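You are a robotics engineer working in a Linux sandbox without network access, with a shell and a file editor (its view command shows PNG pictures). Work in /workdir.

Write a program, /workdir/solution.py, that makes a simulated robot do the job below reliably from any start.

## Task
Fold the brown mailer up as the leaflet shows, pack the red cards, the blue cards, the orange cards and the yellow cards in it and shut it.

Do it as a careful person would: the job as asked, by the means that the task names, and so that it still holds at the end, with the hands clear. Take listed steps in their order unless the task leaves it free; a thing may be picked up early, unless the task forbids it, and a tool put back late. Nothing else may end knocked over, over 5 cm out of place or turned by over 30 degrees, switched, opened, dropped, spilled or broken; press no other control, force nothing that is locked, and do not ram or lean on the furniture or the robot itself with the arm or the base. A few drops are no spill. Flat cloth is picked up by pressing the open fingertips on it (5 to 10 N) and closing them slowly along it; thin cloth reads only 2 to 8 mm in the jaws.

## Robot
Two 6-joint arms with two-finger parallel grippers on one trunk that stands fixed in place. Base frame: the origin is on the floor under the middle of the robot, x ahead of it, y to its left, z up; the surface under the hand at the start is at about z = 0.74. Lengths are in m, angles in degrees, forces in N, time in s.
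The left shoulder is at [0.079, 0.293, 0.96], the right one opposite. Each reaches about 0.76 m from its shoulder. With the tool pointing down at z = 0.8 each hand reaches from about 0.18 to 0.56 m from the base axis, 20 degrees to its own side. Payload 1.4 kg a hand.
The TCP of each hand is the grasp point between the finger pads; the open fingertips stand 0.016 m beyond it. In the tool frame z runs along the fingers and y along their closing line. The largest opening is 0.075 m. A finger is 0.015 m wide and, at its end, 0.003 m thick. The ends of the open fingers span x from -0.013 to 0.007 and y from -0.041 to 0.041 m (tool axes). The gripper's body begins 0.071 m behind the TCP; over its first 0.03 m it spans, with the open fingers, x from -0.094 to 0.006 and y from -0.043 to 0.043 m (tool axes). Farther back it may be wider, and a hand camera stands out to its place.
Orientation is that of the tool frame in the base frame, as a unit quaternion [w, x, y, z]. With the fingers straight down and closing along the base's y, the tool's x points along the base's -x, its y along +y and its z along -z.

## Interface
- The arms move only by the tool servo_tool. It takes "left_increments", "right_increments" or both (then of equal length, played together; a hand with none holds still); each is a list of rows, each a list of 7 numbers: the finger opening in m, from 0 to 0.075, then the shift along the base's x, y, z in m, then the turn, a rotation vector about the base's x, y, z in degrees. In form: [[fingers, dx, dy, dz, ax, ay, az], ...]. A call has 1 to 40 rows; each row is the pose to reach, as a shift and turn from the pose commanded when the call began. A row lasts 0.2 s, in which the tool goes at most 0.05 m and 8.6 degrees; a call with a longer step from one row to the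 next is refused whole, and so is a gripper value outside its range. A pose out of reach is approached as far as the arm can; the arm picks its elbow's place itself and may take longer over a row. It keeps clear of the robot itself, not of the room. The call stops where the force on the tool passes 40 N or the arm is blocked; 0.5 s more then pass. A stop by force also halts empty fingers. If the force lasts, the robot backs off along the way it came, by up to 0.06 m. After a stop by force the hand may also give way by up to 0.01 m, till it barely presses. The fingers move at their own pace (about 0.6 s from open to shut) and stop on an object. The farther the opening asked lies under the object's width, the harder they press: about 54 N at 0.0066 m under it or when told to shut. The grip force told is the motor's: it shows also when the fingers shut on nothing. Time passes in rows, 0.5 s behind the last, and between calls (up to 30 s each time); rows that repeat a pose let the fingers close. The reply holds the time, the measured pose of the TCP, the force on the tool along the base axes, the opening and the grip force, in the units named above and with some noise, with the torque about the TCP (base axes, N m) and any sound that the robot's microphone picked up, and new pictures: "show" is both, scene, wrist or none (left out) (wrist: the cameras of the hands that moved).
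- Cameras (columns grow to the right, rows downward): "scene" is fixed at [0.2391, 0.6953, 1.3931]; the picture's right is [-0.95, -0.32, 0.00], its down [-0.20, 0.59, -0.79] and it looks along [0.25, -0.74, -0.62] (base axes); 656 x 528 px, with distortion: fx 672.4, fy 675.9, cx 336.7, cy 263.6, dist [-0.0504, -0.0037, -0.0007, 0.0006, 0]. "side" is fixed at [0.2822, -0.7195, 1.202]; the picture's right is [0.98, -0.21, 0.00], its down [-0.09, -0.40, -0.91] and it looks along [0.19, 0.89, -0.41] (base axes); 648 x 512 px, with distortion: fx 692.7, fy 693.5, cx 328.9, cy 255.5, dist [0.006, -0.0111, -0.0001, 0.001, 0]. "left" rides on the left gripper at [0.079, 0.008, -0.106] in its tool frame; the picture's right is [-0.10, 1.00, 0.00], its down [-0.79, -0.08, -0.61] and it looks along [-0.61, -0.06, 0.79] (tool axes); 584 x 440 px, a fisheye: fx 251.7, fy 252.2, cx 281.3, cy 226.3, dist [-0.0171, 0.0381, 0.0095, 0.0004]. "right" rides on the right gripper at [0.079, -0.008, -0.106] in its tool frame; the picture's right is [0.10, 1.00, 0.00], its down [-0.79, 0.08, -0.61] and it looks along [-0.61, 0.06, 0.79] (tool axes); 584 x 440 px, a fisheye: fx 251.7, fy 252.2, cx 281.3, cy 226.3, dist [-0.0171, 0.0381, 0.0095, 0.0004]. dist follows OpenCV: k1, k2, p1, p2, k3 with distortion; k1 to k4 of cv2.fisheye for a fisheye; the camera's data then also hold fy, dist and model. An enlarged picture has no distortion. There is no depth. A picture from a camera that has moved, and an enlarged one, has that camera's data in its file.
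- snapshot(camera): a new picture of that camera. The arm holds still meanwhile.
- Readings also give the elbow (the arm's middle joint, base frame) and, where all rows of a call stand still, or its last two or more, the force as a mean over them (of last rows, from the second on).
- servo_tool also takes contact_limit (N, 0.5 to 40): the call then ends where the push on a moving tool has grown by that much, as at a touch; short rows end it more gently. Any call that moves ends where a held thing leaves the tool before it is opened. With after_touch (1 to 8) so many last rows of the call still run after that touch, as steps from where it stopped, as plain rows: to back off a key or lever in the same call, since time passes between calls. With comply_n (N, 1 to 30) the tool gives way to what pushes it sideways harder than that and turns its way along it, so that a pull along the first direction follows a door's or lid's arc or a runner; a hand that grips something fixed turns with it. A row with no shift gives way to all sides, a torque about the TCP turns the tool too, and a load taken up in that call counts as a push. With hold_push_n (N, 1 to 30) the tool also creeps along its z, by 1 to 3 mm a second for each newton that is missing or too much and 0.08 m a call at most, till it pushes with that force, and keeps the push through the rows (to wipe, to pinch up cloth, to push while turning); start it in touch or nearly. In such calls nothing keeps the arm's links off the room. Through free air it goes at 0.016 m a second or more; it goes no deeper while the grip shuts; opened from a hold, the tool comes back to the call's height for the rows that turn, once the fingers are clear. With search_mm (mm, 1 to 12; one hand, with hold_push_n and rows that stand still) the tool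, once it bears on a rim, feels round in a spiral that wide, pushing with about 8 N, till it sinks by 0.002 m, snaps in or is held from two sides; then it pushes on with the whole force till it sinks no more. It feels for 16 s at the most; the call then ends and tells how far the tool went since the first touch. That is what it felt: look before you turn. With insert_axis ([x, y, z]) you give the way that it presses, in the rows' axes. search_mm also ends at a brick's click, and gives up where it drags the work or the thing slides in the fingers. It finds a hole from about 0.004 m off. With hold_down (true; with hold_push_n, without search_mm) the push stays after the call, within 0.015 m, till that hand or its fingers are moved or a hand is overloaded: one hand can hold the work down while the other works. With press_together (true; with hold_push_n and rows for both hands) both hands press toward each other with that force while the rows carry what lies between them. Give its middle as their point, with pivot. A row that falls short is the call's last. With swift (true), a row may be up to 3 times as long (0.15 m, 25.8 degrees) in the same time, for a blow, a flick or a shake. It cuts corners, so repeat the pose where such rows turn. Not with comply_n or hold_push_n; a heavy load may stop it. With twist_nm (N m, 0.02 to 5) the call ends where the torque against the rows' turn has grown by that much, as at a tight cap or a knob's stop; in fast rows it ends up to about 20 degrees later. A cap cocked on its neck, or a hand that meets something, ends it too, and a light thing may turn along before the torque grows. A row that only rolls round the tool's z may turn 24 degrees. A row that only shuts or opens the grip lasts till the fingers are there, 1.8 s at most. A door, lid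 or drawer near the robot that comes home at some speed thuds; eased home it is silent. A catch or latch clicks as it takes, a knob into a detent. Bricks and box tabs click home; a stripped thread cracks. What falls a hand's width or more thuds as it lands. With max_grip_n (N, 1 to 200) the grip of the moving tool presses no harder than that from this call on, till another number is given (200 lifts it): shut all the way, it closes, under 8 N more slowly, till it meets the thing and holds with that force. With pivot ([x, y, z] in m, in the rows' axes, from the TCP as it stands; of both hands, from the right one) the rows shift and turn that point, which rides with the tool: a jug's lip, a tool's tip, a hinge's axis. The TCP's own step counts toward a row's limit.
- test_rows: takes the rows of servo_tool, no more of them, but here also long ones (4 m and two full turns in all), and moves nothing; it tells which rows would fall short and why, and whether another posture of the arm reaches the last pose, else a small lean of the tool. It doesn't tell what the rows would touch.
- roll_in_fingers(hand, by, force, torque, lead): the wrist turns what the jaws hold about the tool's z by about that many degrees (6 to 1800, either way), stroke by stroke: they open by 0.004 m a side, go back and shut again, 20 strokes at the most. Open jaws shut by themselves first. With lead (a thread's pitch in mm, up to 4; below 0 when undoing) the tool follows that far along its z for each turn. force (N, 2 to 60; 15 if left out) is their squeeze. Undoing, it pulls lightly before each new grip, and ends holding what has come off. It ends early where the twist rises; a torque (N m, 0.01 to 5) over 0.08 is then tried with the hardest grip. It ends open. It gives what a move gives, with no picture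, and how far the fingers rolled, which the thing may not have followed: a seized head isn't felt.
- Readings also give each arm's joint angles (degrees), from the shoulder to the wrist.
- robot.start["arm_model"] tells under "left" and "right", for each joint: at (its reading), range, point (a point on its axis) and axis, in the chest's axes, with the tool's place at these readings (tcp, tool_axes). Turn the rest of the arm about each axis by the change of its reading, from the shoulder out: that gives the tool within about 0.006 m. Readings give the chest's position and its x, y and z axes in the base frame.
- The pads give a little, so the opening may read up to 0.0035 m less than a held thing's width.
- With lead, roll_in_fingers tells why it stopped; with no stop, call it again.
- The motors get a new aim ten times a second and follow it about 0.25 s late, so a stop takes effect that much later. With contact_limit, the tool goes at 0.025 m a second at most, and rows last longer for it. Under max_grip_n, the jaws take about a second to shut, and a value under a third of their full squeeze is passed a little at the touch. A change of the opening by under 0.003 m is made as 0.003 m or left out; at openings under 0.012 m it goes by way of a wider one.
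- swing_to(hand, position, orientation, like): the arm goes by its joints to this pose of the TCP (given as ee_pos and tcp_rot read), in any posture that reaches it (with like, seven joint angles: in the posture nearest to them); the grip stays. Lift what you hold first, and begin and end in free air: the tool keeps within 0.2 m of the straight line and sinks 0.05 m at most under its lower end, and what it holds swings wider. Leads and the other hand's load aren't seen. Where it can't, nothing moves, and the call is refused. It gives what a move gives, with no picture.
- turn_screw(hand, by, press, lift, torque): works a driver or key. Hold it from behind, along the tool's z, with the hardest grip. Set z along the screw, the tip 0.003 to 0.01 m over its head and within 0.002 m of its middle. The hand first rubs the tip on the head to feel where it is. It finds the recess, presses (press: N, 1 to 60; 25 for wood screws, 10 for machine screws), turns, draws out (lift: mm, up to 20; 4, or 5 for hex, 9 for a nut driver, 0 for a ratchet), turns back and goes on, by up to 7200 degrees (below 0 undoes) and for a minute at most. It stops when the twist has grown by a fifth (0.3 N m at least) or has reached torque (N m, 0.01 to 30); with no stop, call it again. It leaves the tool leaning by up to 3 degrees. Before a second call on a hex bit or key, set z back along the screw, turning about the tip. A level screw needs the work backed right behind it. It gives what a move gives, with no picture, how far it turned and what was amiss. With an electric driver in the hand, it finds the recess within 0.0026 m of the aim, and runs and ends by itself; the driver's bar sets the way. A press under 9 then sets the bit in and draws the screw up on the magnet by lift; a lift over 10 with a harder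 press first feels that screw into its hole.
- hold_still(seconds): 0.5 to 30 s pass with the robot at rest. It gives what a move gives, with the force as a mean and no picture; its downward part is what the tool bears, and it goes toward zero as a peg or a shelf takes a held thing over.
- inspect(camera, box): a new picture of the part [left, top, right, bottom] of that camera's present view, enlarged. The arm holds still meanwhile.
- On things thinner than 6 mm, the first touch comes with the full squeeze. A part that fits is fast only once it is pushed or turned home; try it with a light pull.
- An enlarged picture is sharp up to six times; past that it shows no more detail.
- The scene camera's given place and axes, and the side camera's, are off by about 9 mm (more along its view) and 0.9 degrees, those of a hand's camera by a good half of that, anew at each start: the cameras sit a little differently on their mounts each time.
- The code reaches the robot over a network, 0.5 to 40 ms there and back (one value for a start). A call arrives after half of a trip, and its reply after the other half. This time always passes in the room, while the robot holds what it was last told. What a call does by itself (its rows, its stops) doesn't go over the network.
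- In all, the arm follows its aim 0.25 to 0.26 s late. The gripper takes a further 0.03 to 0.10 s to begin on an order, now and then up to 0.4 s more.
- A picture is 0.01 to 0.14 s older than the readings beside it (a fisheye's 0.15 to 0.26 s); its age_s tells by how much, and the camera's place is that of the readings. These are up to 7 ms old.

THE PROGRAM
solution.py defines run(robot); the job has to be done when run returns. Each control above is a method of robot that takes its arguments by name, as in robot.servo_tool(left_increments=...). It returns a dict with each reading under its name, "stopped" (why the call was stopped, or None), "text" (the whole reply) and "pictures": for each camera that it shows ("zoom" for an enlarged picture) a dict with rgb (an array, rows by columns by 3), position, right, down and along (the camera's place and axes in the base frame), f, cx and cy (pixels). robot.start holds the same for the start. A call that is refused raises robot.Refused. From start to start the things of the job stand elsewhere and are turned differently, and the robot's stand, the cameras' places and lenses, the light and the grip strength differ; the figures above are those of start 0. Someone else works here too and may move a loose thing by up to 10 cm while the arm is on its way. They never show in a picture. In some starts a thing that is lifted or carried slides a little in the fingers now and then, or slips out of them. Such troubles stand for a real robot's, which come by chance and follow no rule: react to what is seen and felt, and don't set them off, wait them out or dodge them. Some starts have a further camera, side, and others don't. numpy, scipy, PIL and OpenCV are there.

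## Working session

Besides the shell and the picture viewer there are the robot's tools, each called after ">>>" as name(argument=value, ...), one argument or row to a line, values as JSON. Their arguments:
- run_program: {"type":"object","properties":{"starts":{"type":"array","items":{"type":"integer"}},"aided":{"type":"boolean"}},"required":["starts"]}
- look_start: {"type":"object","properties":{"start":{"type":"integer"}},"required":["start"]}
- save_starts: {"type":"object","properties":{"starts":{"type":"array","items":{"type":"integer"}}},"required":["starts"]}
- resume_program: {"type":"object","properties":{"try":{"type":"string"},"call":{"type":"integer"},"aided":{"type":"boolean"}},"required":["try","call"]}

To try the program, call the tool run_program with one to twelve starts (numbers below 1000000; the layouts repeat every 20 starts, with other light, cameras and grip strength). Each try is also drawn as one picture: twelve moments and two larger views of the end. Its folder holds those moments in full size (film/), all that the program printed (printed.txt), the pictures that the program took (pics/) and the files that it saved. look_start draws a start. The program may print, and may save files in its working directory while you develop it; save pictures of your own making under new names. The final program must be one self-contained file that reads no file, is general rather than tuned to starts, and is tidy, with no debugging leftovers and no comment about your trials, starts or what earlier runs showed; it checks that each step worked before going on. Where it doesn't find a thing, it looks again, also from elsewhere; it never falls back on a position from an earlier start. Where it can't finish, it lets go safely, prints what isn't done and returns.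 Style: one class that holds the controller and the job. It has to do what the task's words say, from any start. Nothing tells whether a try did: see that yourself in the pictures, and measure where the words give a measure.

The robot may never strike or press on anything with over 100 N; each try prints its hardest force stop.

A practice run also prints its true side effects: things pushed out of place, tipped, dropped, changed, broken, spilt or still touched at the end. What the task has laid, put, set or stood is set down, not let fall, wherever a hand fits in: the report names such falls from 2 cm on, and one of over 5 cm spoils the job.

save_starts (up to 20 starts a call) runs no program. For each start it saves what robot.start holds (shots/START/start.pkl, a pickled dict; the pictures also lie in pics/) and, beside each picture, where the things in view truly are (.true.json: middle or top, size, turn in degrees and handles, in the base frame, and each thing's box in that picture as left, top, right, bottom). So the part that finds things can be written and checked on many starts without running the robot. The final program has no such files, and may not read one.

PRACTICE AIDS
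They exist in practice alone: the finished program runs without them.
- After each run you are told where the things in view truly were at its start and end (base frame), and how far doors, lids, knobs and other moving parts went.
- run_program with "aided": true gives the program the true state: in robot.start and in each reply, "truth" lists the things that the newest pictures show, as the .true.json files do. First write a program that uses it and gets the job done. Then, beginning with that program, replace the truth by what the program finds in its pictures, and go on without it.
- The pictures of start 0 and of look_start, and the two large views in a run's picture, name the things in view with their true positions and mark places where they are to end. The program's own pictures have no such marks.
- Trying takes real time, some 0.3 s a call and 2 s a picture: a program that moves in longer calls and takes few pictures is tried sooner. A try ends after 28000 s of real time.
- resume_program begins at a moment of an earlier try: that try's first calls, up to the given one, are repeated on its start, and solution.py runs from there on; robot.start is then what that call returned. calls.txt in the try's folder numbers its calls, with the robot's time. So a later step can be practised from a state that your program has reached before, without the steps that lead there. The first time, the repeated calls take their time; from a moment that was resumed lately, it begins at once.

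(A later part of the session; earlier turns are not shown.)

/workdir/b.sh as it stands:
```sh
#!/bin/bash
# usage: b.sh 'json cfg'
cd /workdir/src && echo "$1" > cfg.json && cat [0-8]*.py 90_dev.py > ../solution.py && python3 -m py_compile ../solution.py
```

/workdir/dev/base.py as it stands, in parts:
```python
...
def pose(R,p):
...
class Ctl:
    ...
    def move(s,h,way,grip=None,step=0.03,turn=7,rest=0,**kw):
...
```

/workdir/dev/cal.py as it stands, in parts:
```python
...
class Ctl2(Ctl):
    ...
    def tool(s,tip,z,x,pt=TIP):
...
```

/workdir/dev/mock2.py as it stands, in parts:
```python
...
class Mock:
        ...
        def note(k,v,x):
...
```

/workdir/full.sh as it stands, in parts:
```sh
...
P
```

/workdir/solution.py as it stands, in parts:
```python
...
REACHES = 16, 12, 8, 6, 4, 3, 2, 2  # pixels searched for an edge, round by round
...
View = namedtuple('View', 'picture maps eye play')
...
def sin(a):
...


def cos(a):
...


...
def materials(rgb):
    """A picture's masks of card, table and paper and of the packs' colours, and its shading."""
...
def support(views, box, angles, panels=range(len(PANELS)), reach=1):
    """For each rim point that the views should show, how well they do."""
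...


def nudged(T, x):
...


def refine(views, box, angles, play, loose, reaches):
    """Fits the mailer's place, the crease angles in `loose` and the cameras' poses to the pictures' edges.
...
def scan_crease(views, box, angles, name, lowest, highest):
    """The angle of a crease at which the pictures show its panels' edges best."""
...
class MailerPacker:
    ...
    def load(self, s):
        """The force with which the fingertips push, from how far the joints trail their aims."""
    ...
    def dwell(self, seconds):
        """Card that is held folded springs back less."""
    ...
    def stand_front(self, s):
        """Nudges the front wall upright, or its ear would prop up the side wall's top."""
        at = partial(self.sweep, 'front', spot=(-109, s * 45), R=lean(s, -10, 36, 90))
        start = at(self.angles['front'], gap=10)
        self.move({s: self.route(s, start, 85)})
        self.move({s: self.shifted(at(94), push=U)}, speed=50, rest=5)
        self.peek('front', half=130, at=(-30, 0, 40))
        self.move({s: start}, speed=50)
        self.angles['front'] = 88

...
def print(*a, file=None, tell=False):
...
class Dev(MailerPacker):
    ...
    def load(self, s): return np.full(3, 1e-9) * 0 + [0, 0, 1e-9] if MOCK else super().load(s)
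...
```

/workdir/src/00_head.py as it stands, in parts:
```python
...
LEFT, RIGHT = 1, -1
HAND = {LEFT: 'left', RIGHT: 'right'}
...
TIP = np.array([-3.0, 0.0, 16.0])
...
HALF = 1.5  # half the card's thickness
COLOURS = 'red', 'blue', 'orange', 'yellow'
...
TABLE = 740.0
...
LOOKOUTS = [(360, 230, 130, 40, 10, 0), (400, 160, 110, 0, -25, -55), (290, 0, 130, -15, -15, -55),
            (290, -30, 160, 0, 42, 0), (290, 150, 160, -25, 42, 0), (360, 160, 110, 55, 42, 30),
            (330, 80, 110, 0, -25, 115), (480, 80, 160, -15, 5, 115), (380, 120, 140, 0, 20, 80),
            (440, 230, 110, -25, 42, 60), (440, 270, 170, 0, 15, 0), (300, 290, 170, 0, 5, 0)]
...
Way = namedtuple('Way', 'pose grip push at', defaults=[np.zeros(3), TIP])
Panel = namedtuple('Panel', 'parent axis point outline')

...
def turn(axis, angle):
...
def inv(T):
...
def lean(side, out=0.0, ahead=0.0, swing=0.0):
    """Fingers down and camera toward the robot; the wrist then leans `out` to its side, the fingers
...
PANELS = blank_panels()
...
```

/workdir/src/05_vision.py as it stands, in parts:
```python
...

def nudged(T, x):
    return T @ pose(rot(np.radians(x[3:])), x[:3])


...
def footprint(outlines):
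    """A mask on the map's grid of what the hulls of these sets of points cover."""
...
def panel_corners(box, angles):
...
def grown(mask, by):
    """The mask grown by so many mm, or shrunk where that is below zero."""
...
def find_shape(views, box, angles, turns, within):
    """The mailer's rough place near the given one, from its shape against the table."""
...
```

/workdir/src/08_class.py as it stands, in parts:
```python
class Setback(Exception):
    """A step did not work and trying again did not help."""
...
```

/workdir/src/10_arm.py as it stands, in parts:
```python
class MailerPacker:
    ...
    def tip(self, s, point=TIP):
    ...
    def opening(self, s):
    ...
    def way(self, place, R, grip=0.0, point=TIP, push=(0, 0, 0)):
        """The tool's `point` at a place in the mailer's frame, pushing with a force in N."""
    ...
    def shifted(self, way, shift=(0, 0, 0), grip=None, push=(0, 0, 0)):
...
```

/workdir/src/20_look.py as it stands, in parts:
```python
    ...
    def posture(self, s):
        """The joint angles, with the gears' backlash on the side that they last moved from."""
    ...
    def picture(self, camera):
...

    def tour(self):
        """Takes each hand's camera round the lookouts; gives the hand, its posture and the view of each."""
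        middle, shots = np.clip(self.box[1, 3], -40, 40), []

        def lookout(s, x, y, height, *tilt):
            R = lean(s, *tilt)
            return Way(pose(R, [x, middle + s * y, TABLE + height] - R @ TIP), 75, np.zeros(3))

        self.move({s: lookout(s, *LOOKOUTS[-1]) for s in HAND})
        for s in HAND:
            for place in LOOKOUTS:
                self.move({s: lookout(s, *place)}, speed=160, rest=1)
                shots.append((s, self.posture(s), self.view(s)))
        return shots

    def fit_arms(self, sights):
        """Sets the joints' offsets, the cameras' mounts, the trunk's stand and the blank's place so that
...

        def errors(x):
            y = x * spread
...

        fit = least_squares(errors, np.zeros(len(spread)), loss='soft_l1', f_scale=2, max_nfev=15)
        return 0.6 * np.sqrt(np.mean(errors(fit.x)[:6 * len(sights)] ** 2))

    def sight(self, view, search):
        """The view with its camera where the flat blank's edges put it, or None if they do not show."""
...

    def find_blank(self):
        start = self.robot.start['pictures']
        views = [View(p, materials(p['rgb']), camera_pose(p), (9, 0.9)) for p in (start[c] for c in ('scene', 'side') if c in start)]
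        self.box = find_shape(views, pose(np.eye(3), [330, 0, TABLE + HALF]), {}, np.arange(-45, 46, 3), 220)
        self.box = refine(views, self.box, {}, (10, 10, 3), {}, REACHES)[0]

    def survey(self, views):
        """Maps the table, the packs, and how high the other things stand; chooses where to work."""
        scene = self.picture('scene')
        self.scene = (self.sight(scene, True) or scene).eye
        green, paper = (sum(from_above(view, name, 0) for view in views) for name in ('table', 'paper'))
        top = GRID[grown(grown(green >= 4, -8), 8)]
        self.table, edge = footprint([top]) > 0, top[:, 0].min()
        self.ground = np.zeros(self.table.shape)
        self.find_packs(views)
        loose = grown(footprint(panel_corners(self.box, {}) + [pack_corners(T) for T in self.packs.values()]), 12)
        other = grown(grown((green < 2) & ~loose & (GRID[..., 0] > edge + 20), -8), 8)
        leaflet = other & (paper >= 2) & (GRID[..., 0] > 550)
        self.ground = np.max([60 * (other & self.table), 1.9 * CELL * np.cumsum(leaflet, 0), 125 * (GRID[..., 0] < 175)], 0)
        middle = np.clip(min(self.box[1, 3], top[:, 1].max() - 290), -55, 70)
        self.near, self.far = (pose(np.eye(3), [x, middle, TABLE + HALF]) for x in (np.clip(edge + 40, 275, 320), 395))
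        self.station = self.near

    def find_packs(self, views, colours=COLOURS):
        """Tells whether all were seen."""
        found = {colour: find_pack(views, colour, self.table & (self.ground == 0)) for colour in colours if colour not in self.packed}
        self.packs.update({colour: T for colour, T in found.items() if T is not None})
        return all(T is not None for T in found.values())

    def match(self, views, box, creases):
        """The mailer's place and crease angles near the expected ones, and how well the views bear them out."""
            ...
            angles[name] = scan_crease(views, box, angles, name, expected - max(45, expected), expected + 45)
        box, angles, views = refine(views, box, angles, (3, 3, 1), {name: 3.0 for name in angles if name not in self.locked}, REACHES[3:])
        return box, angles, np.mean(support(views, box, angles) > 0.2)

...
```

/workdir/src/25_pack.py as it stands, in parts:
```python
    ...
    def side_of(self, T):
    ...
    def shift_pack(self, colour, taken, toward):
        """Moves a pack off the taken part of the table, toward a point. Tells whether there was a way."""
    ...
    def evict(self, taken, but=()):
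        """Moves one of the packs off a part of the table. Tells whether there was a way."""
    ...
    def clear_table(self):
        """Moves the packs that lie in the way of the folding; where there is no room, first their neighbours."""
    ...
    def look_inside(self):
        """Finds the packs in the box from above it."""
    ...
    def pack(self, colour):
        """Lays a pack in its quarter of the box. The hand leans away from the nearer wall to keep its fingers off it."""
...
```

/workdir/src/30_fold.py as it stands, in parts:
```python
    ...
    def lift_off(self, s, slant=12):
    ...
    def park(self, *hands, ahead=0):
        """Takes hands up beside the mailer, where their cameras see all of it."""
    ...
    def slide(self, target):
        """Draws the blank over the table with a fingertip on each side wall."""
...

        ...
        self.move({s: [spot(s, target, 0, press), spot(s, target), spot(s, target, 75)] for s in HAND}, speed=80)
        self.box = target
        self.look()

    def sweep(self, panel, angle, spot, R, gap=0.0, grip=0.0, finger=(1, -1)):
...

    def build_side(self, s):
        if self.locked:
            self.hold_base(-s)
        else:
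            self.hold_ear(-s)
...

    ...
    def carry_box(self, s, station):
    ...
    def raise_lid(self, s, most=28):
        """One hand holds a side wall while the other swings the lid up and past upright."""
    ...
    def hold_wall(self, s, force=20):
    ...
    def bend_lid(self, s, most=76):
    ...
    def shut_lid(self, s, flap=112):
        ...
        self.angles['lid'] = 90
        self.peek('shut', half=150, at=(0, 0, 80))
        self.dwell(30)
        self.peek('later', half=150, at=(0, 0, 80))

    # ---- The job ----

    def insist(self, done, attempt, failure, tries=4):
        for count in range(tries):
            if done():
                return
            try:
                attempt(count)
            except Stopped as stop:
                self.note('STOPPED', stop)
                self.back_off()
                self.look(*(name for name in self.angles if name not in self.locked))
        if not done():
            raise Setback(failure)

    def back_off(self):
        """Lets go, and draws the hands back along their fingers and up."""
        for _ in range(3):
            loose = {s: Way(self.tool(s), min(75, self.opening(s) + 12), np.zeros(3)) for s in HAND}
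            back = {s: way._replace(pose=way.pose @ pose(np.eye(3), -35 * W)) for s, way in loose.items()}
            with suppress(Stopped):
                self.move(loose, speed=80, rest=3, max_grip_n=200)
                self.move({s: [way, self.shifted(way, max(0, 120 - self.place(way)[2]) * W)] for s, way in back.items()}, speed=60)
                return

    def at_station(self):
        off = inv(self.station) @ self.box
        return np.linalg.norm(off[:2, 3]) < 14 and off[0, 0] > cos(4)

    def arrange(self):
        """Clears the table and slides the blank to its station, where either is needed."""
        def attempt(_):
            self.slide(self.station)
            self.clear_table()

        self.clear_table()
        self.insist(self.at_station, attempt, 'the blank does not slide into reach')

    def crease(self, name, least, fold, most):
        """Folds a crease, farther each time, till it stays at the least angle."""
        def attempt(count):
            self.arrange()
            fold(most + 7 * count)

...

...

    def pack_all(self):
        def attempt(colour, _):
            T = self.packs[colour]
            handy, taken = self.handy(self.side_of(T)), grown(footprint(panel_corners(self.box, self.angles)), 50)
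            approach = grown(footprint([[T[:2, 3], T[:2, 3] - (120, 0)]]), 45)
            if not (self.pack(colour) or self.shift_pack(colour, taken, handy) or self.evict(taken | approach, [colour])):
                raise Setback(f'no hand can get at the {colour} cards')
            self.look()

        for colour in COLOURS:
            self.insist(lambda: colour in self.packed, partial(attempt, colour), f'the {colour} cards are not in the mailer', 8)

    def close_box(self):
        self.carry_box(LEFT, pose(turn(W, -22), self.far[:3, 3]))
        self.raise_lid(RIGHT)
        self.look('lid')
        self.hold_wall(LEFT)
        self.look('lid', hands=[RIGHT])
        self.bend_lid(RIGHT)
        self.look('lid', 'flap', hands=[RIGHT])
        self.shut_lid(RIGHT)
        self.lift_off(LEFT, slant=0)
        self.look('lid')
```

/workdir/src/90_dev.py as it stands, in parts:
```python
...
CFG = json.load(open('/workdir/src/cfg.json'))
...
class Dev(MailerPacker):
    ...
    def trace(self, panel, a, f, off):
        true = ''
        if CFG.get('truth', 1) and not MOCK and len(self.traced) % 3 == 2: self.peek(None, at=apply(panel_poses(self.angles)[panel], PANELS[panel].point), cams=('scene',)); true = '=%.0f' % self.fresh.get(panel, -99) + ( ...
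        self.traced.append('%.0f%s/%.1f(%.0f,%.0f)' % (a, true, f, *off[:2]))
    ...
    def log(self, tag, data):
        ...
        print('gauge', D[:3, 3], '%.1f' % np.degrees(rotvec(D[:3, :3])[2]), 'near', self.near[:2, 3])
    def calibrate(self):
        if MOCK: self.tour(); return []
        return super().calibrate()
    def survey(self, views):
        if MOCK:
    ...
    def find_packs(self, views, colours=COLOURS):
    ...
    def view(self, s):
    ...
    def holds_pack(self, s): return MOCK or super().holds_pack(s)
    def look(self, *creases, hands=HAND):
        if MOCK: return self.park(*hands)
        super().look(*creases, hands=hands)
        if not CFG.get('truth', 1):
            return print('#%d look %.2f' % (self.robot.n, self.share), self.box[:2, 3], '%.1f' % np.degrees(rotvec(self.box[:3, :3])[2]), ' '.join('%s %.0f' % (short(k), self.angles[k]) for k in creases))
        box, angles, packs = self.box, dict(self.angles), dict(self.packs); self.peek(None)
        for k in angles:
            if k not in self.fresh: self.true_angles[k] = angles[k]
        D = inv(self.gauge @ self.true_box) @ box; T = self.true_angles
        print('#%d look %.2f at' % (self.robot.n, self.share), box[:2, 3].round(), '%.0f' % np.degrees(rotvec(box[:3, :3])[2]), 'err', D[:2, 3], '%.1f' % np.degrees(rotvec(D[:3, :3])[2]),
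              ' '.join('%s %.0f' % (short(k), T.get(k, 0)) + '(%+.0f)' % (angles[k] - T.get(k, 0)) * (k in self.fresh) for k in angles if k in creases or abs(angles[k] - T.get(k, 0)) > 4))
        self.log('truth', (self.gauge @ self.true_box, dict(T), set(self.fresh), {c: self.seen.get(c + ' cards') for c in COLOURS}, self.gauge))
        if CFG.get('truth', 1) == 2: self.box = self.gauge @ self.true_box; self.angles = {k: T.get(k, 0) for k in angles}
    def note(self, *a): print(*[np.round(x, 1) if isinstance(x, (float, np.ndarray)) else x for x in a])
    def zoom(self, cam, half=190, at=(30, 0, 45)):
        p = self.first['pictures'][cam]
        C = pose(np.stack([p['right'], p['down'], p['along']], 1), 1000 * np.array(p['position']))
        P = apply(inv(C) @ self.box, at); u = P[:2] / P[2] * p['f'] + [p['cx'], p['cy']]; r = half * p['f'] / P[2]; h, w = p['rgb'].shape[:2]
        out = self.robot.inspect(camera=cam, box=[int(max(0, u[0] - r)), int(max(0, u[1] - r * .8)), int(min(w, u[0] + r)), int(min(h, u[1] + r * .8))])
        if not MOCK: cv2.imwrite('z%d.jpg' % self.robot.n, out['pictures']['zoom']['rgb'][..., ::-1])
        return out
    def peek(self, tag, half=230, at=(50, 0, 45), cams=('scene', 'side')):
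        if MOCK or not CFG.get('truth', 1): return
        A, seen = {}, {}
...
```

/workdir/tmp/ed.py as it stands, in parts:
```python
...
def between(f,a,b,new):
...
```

```bash
cd /workdir && python3 - <<'E'
import sys; sys.path.insert(0,'tmp'); from ed import *
sub('F',"spot=(-109, s * 45)","spot=(-107, s * 28)")
sub('F',"""push=U)}, speed=50, rest=5)
""","""push=1.2 * U)}, speed=50)
        self.dwell(30)
""")
E
./full.sh 1; cat > tmp/sh.py <<'E'
import sys,pickle,glob,time; sys.path.insert(0,'/workdir')
from solution import *
import builtins; print=builtins.print
rng=np.random.default_rng(0)
for run,calls in (('089_start0',(56,271,360,566,628,678,788,822,830,850,884)),('089_start2',(444,681)),('093_start2',(698,740,782)),('091_start2',(776,935))):
  for c in calls:
    f='runs/%s/log_%03d_look.pkl'%(run,c)
    try: vs,box,ang,cre=pickle.load(open(f,'rb'))
    except Exception as e: print(run,c,'none'); continue
    views=[View(p,materials(p['rgb']),e,pl) for p,e,pl in vs]
    j=Dev.__new__(Dev); j.angles=ang; j.locked={k:v for k,v in ang.items() if v==90 and k!='lid'}
    out=[]
    for d in (0,20,30,50,90):
        a=rng.uniform(0,360); b=nudged(box,[d*cos(a),d*sin(a),0,0,0,rng.normal()*d/10])
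        angles=dict(ang); b,_,vv=refine(views,b,angles,(8,8,3),{},REACHES[1:6])
        for name in cre:
            ex=angles.get(name,0); angles[name]=scan_crease(vv,b,angles,name,ex-max(45,ex),ex+45)
        b,angles,vv=refine(vv,b,angles,(3,3,1),{n:3.0 for n in angles if n not in j.locked},REACHES[3:])
        if d==0: b0=b
        e=support(vv,b,angles); out.append('%3.0f: +%.2f -%.2f'%(np.linalg.norm((b-b0)[:2,3]),np.mean(e>.2),np.mean(e<-.4)))
    print(run,c,len(views),len(e),' | '.join(out))
E
time python3 tmp/sh.py
```

```text
089_start0 56 3 1083   0: +0.80 -0.00 |   0: +0.80 -0.00 |   0: +0.80 -0.00 |   7: +0.58 -0.00 |  75: +0.07 -0.15
089_start0 271 3 1121   0: +0.68 -0.00 |   0: +0.68 -0.00 |   0: +0.68 -0.00 |  32: +0.12 -0.24 |  93: +0.06 -0.30
089_start0 360 3 1030   0: +0.63 -0.00 |   0: +0.63 -0.00 |  33: +0.18 -0.14 |  60: +0.16 -0.16 |  92: +0.06 -0.29
089_start0 566 3 1354   0: +0.64 -0.00 |   0: +0.64 -0.00 |   1: +0.63 -0.00 |  59: +0.15 -0.32 |  95: +0.10 -0.12
089_start0 628 3 1168   0: +0.54 -0.00 |   0: +0.55 -0.00 |   2: +0.35 -0.03 |  63: +0.09 -0.23 |  92: +0.08 -0.21
089_start0 678 3 906   0: +0.40 -0.00 |   0: +0.40 -0.00 |   0: +0.40 -0.00 |  41: +0.12 -0.23 |  70: +0.07 -0.28
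089_start0 788 3 990   0: +0.42 -0.00 |   0: +0.42 -0.00 |   0: +0.42 -0.00 |  52: +0.07 -0.26 |  97: +0.09 -0.42
089_start0 822 3 939   0: +0.26 -0.00 |   0: +0.26 -0.00 |  25: +0.12 -0.23 |  51: +0.05 -0.38 |  84: +0.08 -0.26
089_start0 830 2 638   0: +0.36 -0.00 |  14: +0.22 -0.17 |  22: +0.19 -0.24 |  54: +0.10 -0.25 |  87: +0.03 -0.24
089_start0 850 2 604   0: +0.39 -0.00 |  34: +0.18 -0.15 |  35: +0.19 -0.11 |  50: +0.17 -0.20 | 101: +0.05 -0.30
089_start0 884 3 746   0: +0.37 -0.00 |   0: +0.37 -0.00 |  29: +0.13 -0.25 |  55: +0.08 -0.50 |  91: +0.07 -0.35
089_start2 444 3 1107   0: +0.52 -0.00 |   0: +0.52 -0.00 |   0: +0.52 -0.00 |  33: +0.11 -0.16 |  92: +0.09 -0.16
089_start2 681 3 1463   0: +0.60 -0.00 |   0: +0.60 -0.00 |   0: +0.60 -0.00 |  48: +0.09 -0.20 |  92: +0.11 -0.22
093_start2 698 2 900   0: +0.60 -0.00 |   0: +0.60 -0.00 |   1: +0.60 -0.00 |  43: +0.17 -0.16 |  91: +0.09 -0.34
093_start2 740 3 1103   0: +0.52 -0.00 |   0: +0.52 -0.00 |   6: +0.25 -0.07 |  38: +0.16 -0.13 |  91: +0.11 -0.31
093_start2 782 3 992   0: +0.39 -0.00 |   0: +0.39 -0.00 |   0: +0.39 -0.00 |  22: +0.20 -0.13 |  78: +0.14 -0.22
091_start2 776 3 1188   0: +0.57 -0.00 |   0: +0.57 -0.00 |  24: +0.24 -0.09 |  37: +0.20 -0.14 |  96: +0.09 -0.21
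091_start2 935 none
real	1m42.780s
user	1m44.220s
sys	0m0.080s
```

```bash
cd /workdir && python3 - <<'E'
import sys; sys.path.insert(0,'tmp'); from ed import *
sub('V',"def nudged(T, x):",'''def agreement(views, box, angles):
    """The share of the mailer's edges that the views show, less much for each that has bare table in its place."""
    evidence = support(views, box, angles)
    return ((evidence > 0.2).sum() - 6 * (evidence < -0.4).sum()) / max(1, len(evidence))


def nudged(T, x):''')
between('L',"    def tour(self):","    def fit_arms(",'''    def lookout(self, s, x, y, height, *tilt):
        R = lean(s, *tilt)
        return Way(pose(R, [x, np.clip(self.box[1, 3], -40, 40) + s * y, TABLE + height] - R @ TIP), 75, np.zeros(3))

    def tour(self, lookouts):
        """Takes each hand's camera round the lookouts; gives the hand, its posture and the view of each."""
        shots = []
        self.move({s: self.lookout(s, *lookouts[-1]) for s in HAND})
        for s in HAND:
            for place in lookouts:
                self.move({s: self.lookout(s, *place)}, speed=160, rest=1)
                shots.append((s, self.posture(s), self.view(s)))
        return shots

''')
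between('L',"    def calibrate(self):","    def survey(",'''    def find_blank(self):
        """Finds the flat blank with the fixed cameras; gives the scene camera's pose to go with it."""
        views = [self.picture(camera) for camera in ('scene', 'side') if camera in self.robot.start['pictures']]
        rough = find_shape(views, pose(np.eye(3), [330, 0, TABLE + HALF]), {}, np.arange(-45, 46, 3), 220)
        self.box, _, views = refine(views, rough, {}, (10, 10, 3), {}, REACHES)
        return views[0].eye

    def calibrate(self):
        """The arms lie some degrees from their readings: measures that against the flat blank, which
        has to lie still meanwhile. Gives the views that it took."""
        for _ in range(4):
            eye = self.find_blank()
            shots = self.tour(LOOKOUTS)
            scene = self.picture('scene')
            self.log('tour', [(s, q, view.picture) for s, q, view in shots])
            self.note('still', 100 * agreement([scene._replace(eye=eye)], self.box, {}))
            if agreement([scene._replace(eye=eye)], self.box, {}) < 0.15:
                continue
            for search in (True, False):
                views = [self.sight(view._replace(eye=self.eye(s, q)), search) for s, q, view in shots]
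                sights = [(s, q, inv(self.box) @ view.eye) for (s, q, _), view in zip(shots, views) if view]
                error = self.fit_arms(sights)
            self.note('calibration', [sum(t[0] == s for t in sights) for s in HAND], error * 10)
            if error < 1.5 and all(sum(hand == s for hand, *_ in sights) > 6 for s in HAND):
                self.scene = (self.sight(scene, True) or scene).eye
                return [view._replace(eye=self.eye(s, q)) for s, q, view in shots]
        raise Setback('the flat blank is not to be seen')

''')
sub('L','''        scene = self.picture('scene')
        self.scene = (self.sight(scene, True) or scene).eye
        green''','''        green''')
sub('L',"return 0.6 * np.sqrt(np.mean(errors(fit.x)[:6 * len(sights)] ** 2))","return 0.6 * np.linalg.norm(errors(fit.x)[:6 * len(sights)]) / np.sqrt(1 + 6 * len(sights))")
sub('L',"return box, angles, np.mean(support(views, box, angles) > 0.2)","return Fit(agreement(views, box, angles), box, angles)")
sub('H',"Panel = namedtuple","Fit = namedtuple('Fit', 'score box angles')\nPanel = namedtuple")
between('L',"    def look(self",None,'''    def look(self, *creases, hands=HAND):
        """Finds the mailer and the packs anew, and measures the creases named."""
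        for ahead in (0, 80):
            self.park(*hands, ahead=ahead)
            views = [self.view(s) for s in hands] + [self.picture('scene')._replace(eye=self.scene, play=(1, 0.1))]
            self.log('look', ([(v.picture, v.eye, v.play) for v in views], self.box, dict(self.angles), creases))
            fit = self.match(views, self.box, creases)
            if fit.score < 0.22:
                moved = self.match(views, find_shape(views, self.box, self.angles, np.arange(-36, 37, 3), 140), creases)
                fit = moved if moved.score > fit.score else fit
            if np.linalg.norm((fit.box - self.box)[:2, 3]) > 15:
                fit = self.match(views, fit.box, creases)
            self.share = fit.score
            if fit.score > 0.12:
                _, self.box, self.angles = fit
                self.find_packs(views)
                return
            creases = self.loose_creases()
        raise Setback('the mailer is not to be seen')

    def loose_creases(self):
        return [name for name in PANELS if name in self.angles and name not in self.locked]
''')
sub('L',"{name: 3.0 for name in angles if name not in self.locked}","{name: 3.0 for name in angles if name not in self.locked}")
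between('F',"    def insist(self","    def crease(self",'''    def insist(self, done, attempt, failure, tries=4):
        for count in range(tries):
            if done():
                return
            try:
                attempt(count)
            except Stopped as stop:
                self.note('STOPPED', stop)
                self.back_off()
                self.look(*self.loose_creases())
        if not done():
            raise Setback(failure)

    def back_off(self):
        """Sets a held pack down, lets go, and draws the hands back along their fingers and up."""
        for s in HAND:
            if self.goal[s].grip == 0 and self.holds_pack(s):
                with suppress(Stopped):
                    self.move({s: self.shifted(self.goal[s], (4 - self.tip(s)[2]) * W)}, speed=25, contact_limit=6)
        for _ in range(3):
            loose = {s: Way(self.tool(s), min(75, self.opening(s) + 12), np.zeros(3)) for s in HAND}
            back = {s: way._replace(pose=way.pose @ pose(np.eye(3), -35 * W)) for s, way in loose.items()}
            with suppress(Stopped):
                self.move(loose, speed=80, rest=3, max_grip_n=200)
                self.move({s: [way, self.shifted(way, max(0, 120 - self.place(way)[2]) * W)] for s, way in back.items()}, speed=60)
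                return

    def at_station(self):
        off, (shift, angle) = inv(self.station) @ self.box, (36, 10) if self.locked else (14, 4)
        return np.linalg.norm(off[:2, 3]) < shift and off[0, 0] > cos(angle)

    def arrange(self):
        """Brings the mailer to its station, and clears the table round it while a side wall lies flat."""
        built = [s for s in HAND if ('outer', s) in self.locked]

        def attempt(_):
            if built:
                self.carry_box(built[0], self.station)
            else:
                self.slide(self.station)
            self.look()
            clear()

        def clear():
            if len(built) < 2:
                self.clear_table()

        clear()
        self.insist(self.at_station, attempt, 'the mailer does not slide into reach', 5)

''')
sub('F',"""        self.box = target
        self.look()
""","""        self.box = target
""")
sub('F',"""    def build_side(self, s):
""","""    def build_side(self, s):
        if self.angles.get(('outer', s), 0) < 25:
            self.arrange()
""")
between('F',"    def pack_all(self):",None,'''    def pack_all(self):
        def attempt(colour, count):
            if colour not in self.packs or count % 4 == 3:
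                self.packs.pop(colour, None)
                self.look_inside()
                self.park(*HAND)
                self.find_packs([view for *_, view in self.tour(LOOKOUTS[-2:])])
                return
            self.arrange()
            T = self.packs[colour]
            handy, taken = self.handy(self.side_of(T)), grown(footprint(panel_corners(self.box, self.angles)), 50)
            approach = grown(footprint([[T[:2, 3], T[:2, 3] - (120, 0)]]), 45)
            if not (self.pack(colour) or self.shift_pack(colour, taken, handy) or self.evict(taken | approach, [colour])):
                raise Setback(f'no hand can get at the {colour} cards')
            self.look()

        for colour in COLOURS:
            self.insist(lambda: colour in self.packed, partial(attempt, colour), f'the {colour} cards are not in the mailer', 11)

    def close_box(self):
        def swing_up(_):
            self.carry_box(LEFT, self.station)
            self.raise_lid(RIGHT)
            self.look('lid')

        def shut(count):
            self.hold_wall(LEFT)
            self.look('lid', hands=[RIGHT])
            if self.angles['lid'] < 20:
                self.bend_lid(RIGHT)
                self.look('lid', 'flap', hands=[RIGHT])
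            self.shut_lid(RIGHT)
            self.lift_off(LEFT, slant=0)
            self.dwell(30)
            self.look('lid')

        self.station = pose(turn(W, -22), self.far[:3, 3])
        self.insist(lambda: self.angles['lid'] > -10 and self.at_station(), swing_up, 'the lid does not stay up')
        self.insist(lambda: self.angles['lid'] > 86, shut, 'the lid does not stay shut', 5)
''')
sub('F',"""        self.peek('shut', half=150, at=(0, 0, 80))
        self.dwell(30)
        self.peek('later', half=150, at=(0, 0, 80))
""","""        self.peek('shut', half=150, at=(0, 0, 80))
""")
sub('D',"len(self.traced) % 3 == 2:","len(self.traced) % 3 == 2 and CFG.get('trace'):")
E
./full.sh mock; python3 dev/mock2.py 2,7 2>&1 | grep -v "set_crease\|settle" | cut -c1-250; ./full.sh 1
```

```text
!! 2 call 137 ['crease_walls:1465', 'crease:1456', 'insist:1405', 'attempt:1454', 'crease_front_wall:1105', 'lift_panel:1093', 'insist:1405', 'attempt:1089', 'pinch_up:1011'] {'body right': (23, ('6/8', 9))}
!! 2 call 143 ['crease_walls:1465', 'crease:1456', 'insist:1405', 'attempt:1454', 'crease_front_wall:1106', 'fold_over:1067'] {'ik right': (4, ('12/15', 'j3'))}
!! 2 call 325 ['build_sides:1476', 'insist:1405', '<lambda>:1476', 'build_side:1312'] {'card left': (-1, ('5/6', (('outer', -1), (-3, -15, -14))))}
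!! 2 call 362 ['build_sides:1476', 'insist:1405', '<lambda>:1476', 'build_side:1312'] {'card right': (-1, ('6/7', (('outer', 1), (-3, 15, -14))))}
!! 2 call 449 ['close_box:1515', 'insist:1405', 'swing_up:1500', 'raise_lid:1340'] {'card left': (2, ('3/26', ('front', (4, -27, -23)))), 'card right': (2, ('25/26', ('lid', (4, 12, -23))))}
!! 7 call 152 ['crease_walls:1464', 'crease:1456', 'insist:1405', 'attempt:1454', 'crease_back_wall:1186'] {'card left': (3, ('0/3', ('lid', (-9, -18, 16))))}
!! 7 call 160 ['crease_walls:1465', 'crease:1456', 'insist:1405', 'attempt:1454', 'crease_front_wall:1105', 'lift_panel:1093', 'insist:1405', 'attempt:1089', 'pinch_up:1011'] {'body right': (25, ('7/8', 9))}
!! 7 call 350 ['build_sides:1476', 'insist:1405', '<lambda>:1476', 'build_side:1312'] {'card left': (-1, ('6/7', (('outer', -1), (-3, -15, -14))))}
!! 7 call 387 ['build_sides:1476', 'insist:1405', '<lambda>:1476', 'build_side:1312'] {'card right': (-1, ('6/7', (('outer', 1), (-3, 15, -14))))}
solution.py:942: RuntimeWarning: divide by zero encountered in scalar divide
  self.note('inside', *[(c, T[:2, 3].round().tolist(), round(np.degrees(np.arctan(-T[0, 0] / T[1, 0])))) for c, T in self.packed.items()])
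!! 7 call 488 ['close_box:1515', 'insist:1405', 'swing_up:1500', 'raise_lid:1340'] {'card left': (3, ('25/26', ('front', (4, -27, -23)))), 'card right': (2, ('25/26', ('lid', (4, 12, -23))))}
dry run done: 538 calls 850 s
```

```bash
cd /workdir; ls; wc -l src/*; cat full.sh b.sh; ls runs | tail -8; nproc; free -g
```

```text
__pycache__
b.sh
dev
full.sh
mk.sh
pics
runs
shots
solution.py
src
start0
tmp
  169 src/00_head.py
  265 src/05_vision.py
    8 src/08_class.py
  186 src/10_arm.py
  136 src/20_look.py
  196 src/25_pack.py
  556 src/30_fold.py
  140 src/90_dev.py
    1 src/cfg.json
   10 src/x1.txt
 1667 total
#!/bin/bash
# full.sh truth [first step index] [last] [resume json]
python3 - "$@" <<'P'
import sys,json,subprocess
S=["j.find_blank()","j.survey(j.calibrate())","j.look()","@cal","j.arrange()","@arr","j.crease((\"wing\", LEFT), 83, partial(j.crease_wing, LEFT), 155)","@wing","j.crease_lid()","@lid","j.crease_walls()","@walls","j.crease_ears()","@ears","j.build_sides([RIGHT])","@side1","j.build_sides([LEFT])","@side2","j.pack_all()","@packed","j.close_box()","@end"]
a=sys.argv[1:]; cfg={}
if a[0]=='mock': S=["print(j.robot._r.tag);j.survey(0)"]+S[2:]
else: cfg['truth']=int(a[0])
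if len(a)>1 and a[1]!='-': S=S[:S.index('@'+a[1])+1]
if len(a)>2: S=S[S.index('@'+a[3])+1:]; cfg['resume']=a[2:4]
subprocess.run(['./b.sh',json.dumps({**cfg,'steps':S})])
P
#!/bin/bash
# usage: b.sh 'json cfg'
cd /workdir/src && echo "$1" > cfg.json && cat [0-8]*.py 90_dev.py > ../solution.py && python3 -m py_compile ../solution.py
089_start0
089_start1
089_start2
089_start3
090_start1
091_start2
092_start2
093_start2
2
               total        used        free      shared  buff/cache   available
Mem:               3           0           3           0           0           3
Swap:              0           0           0
```

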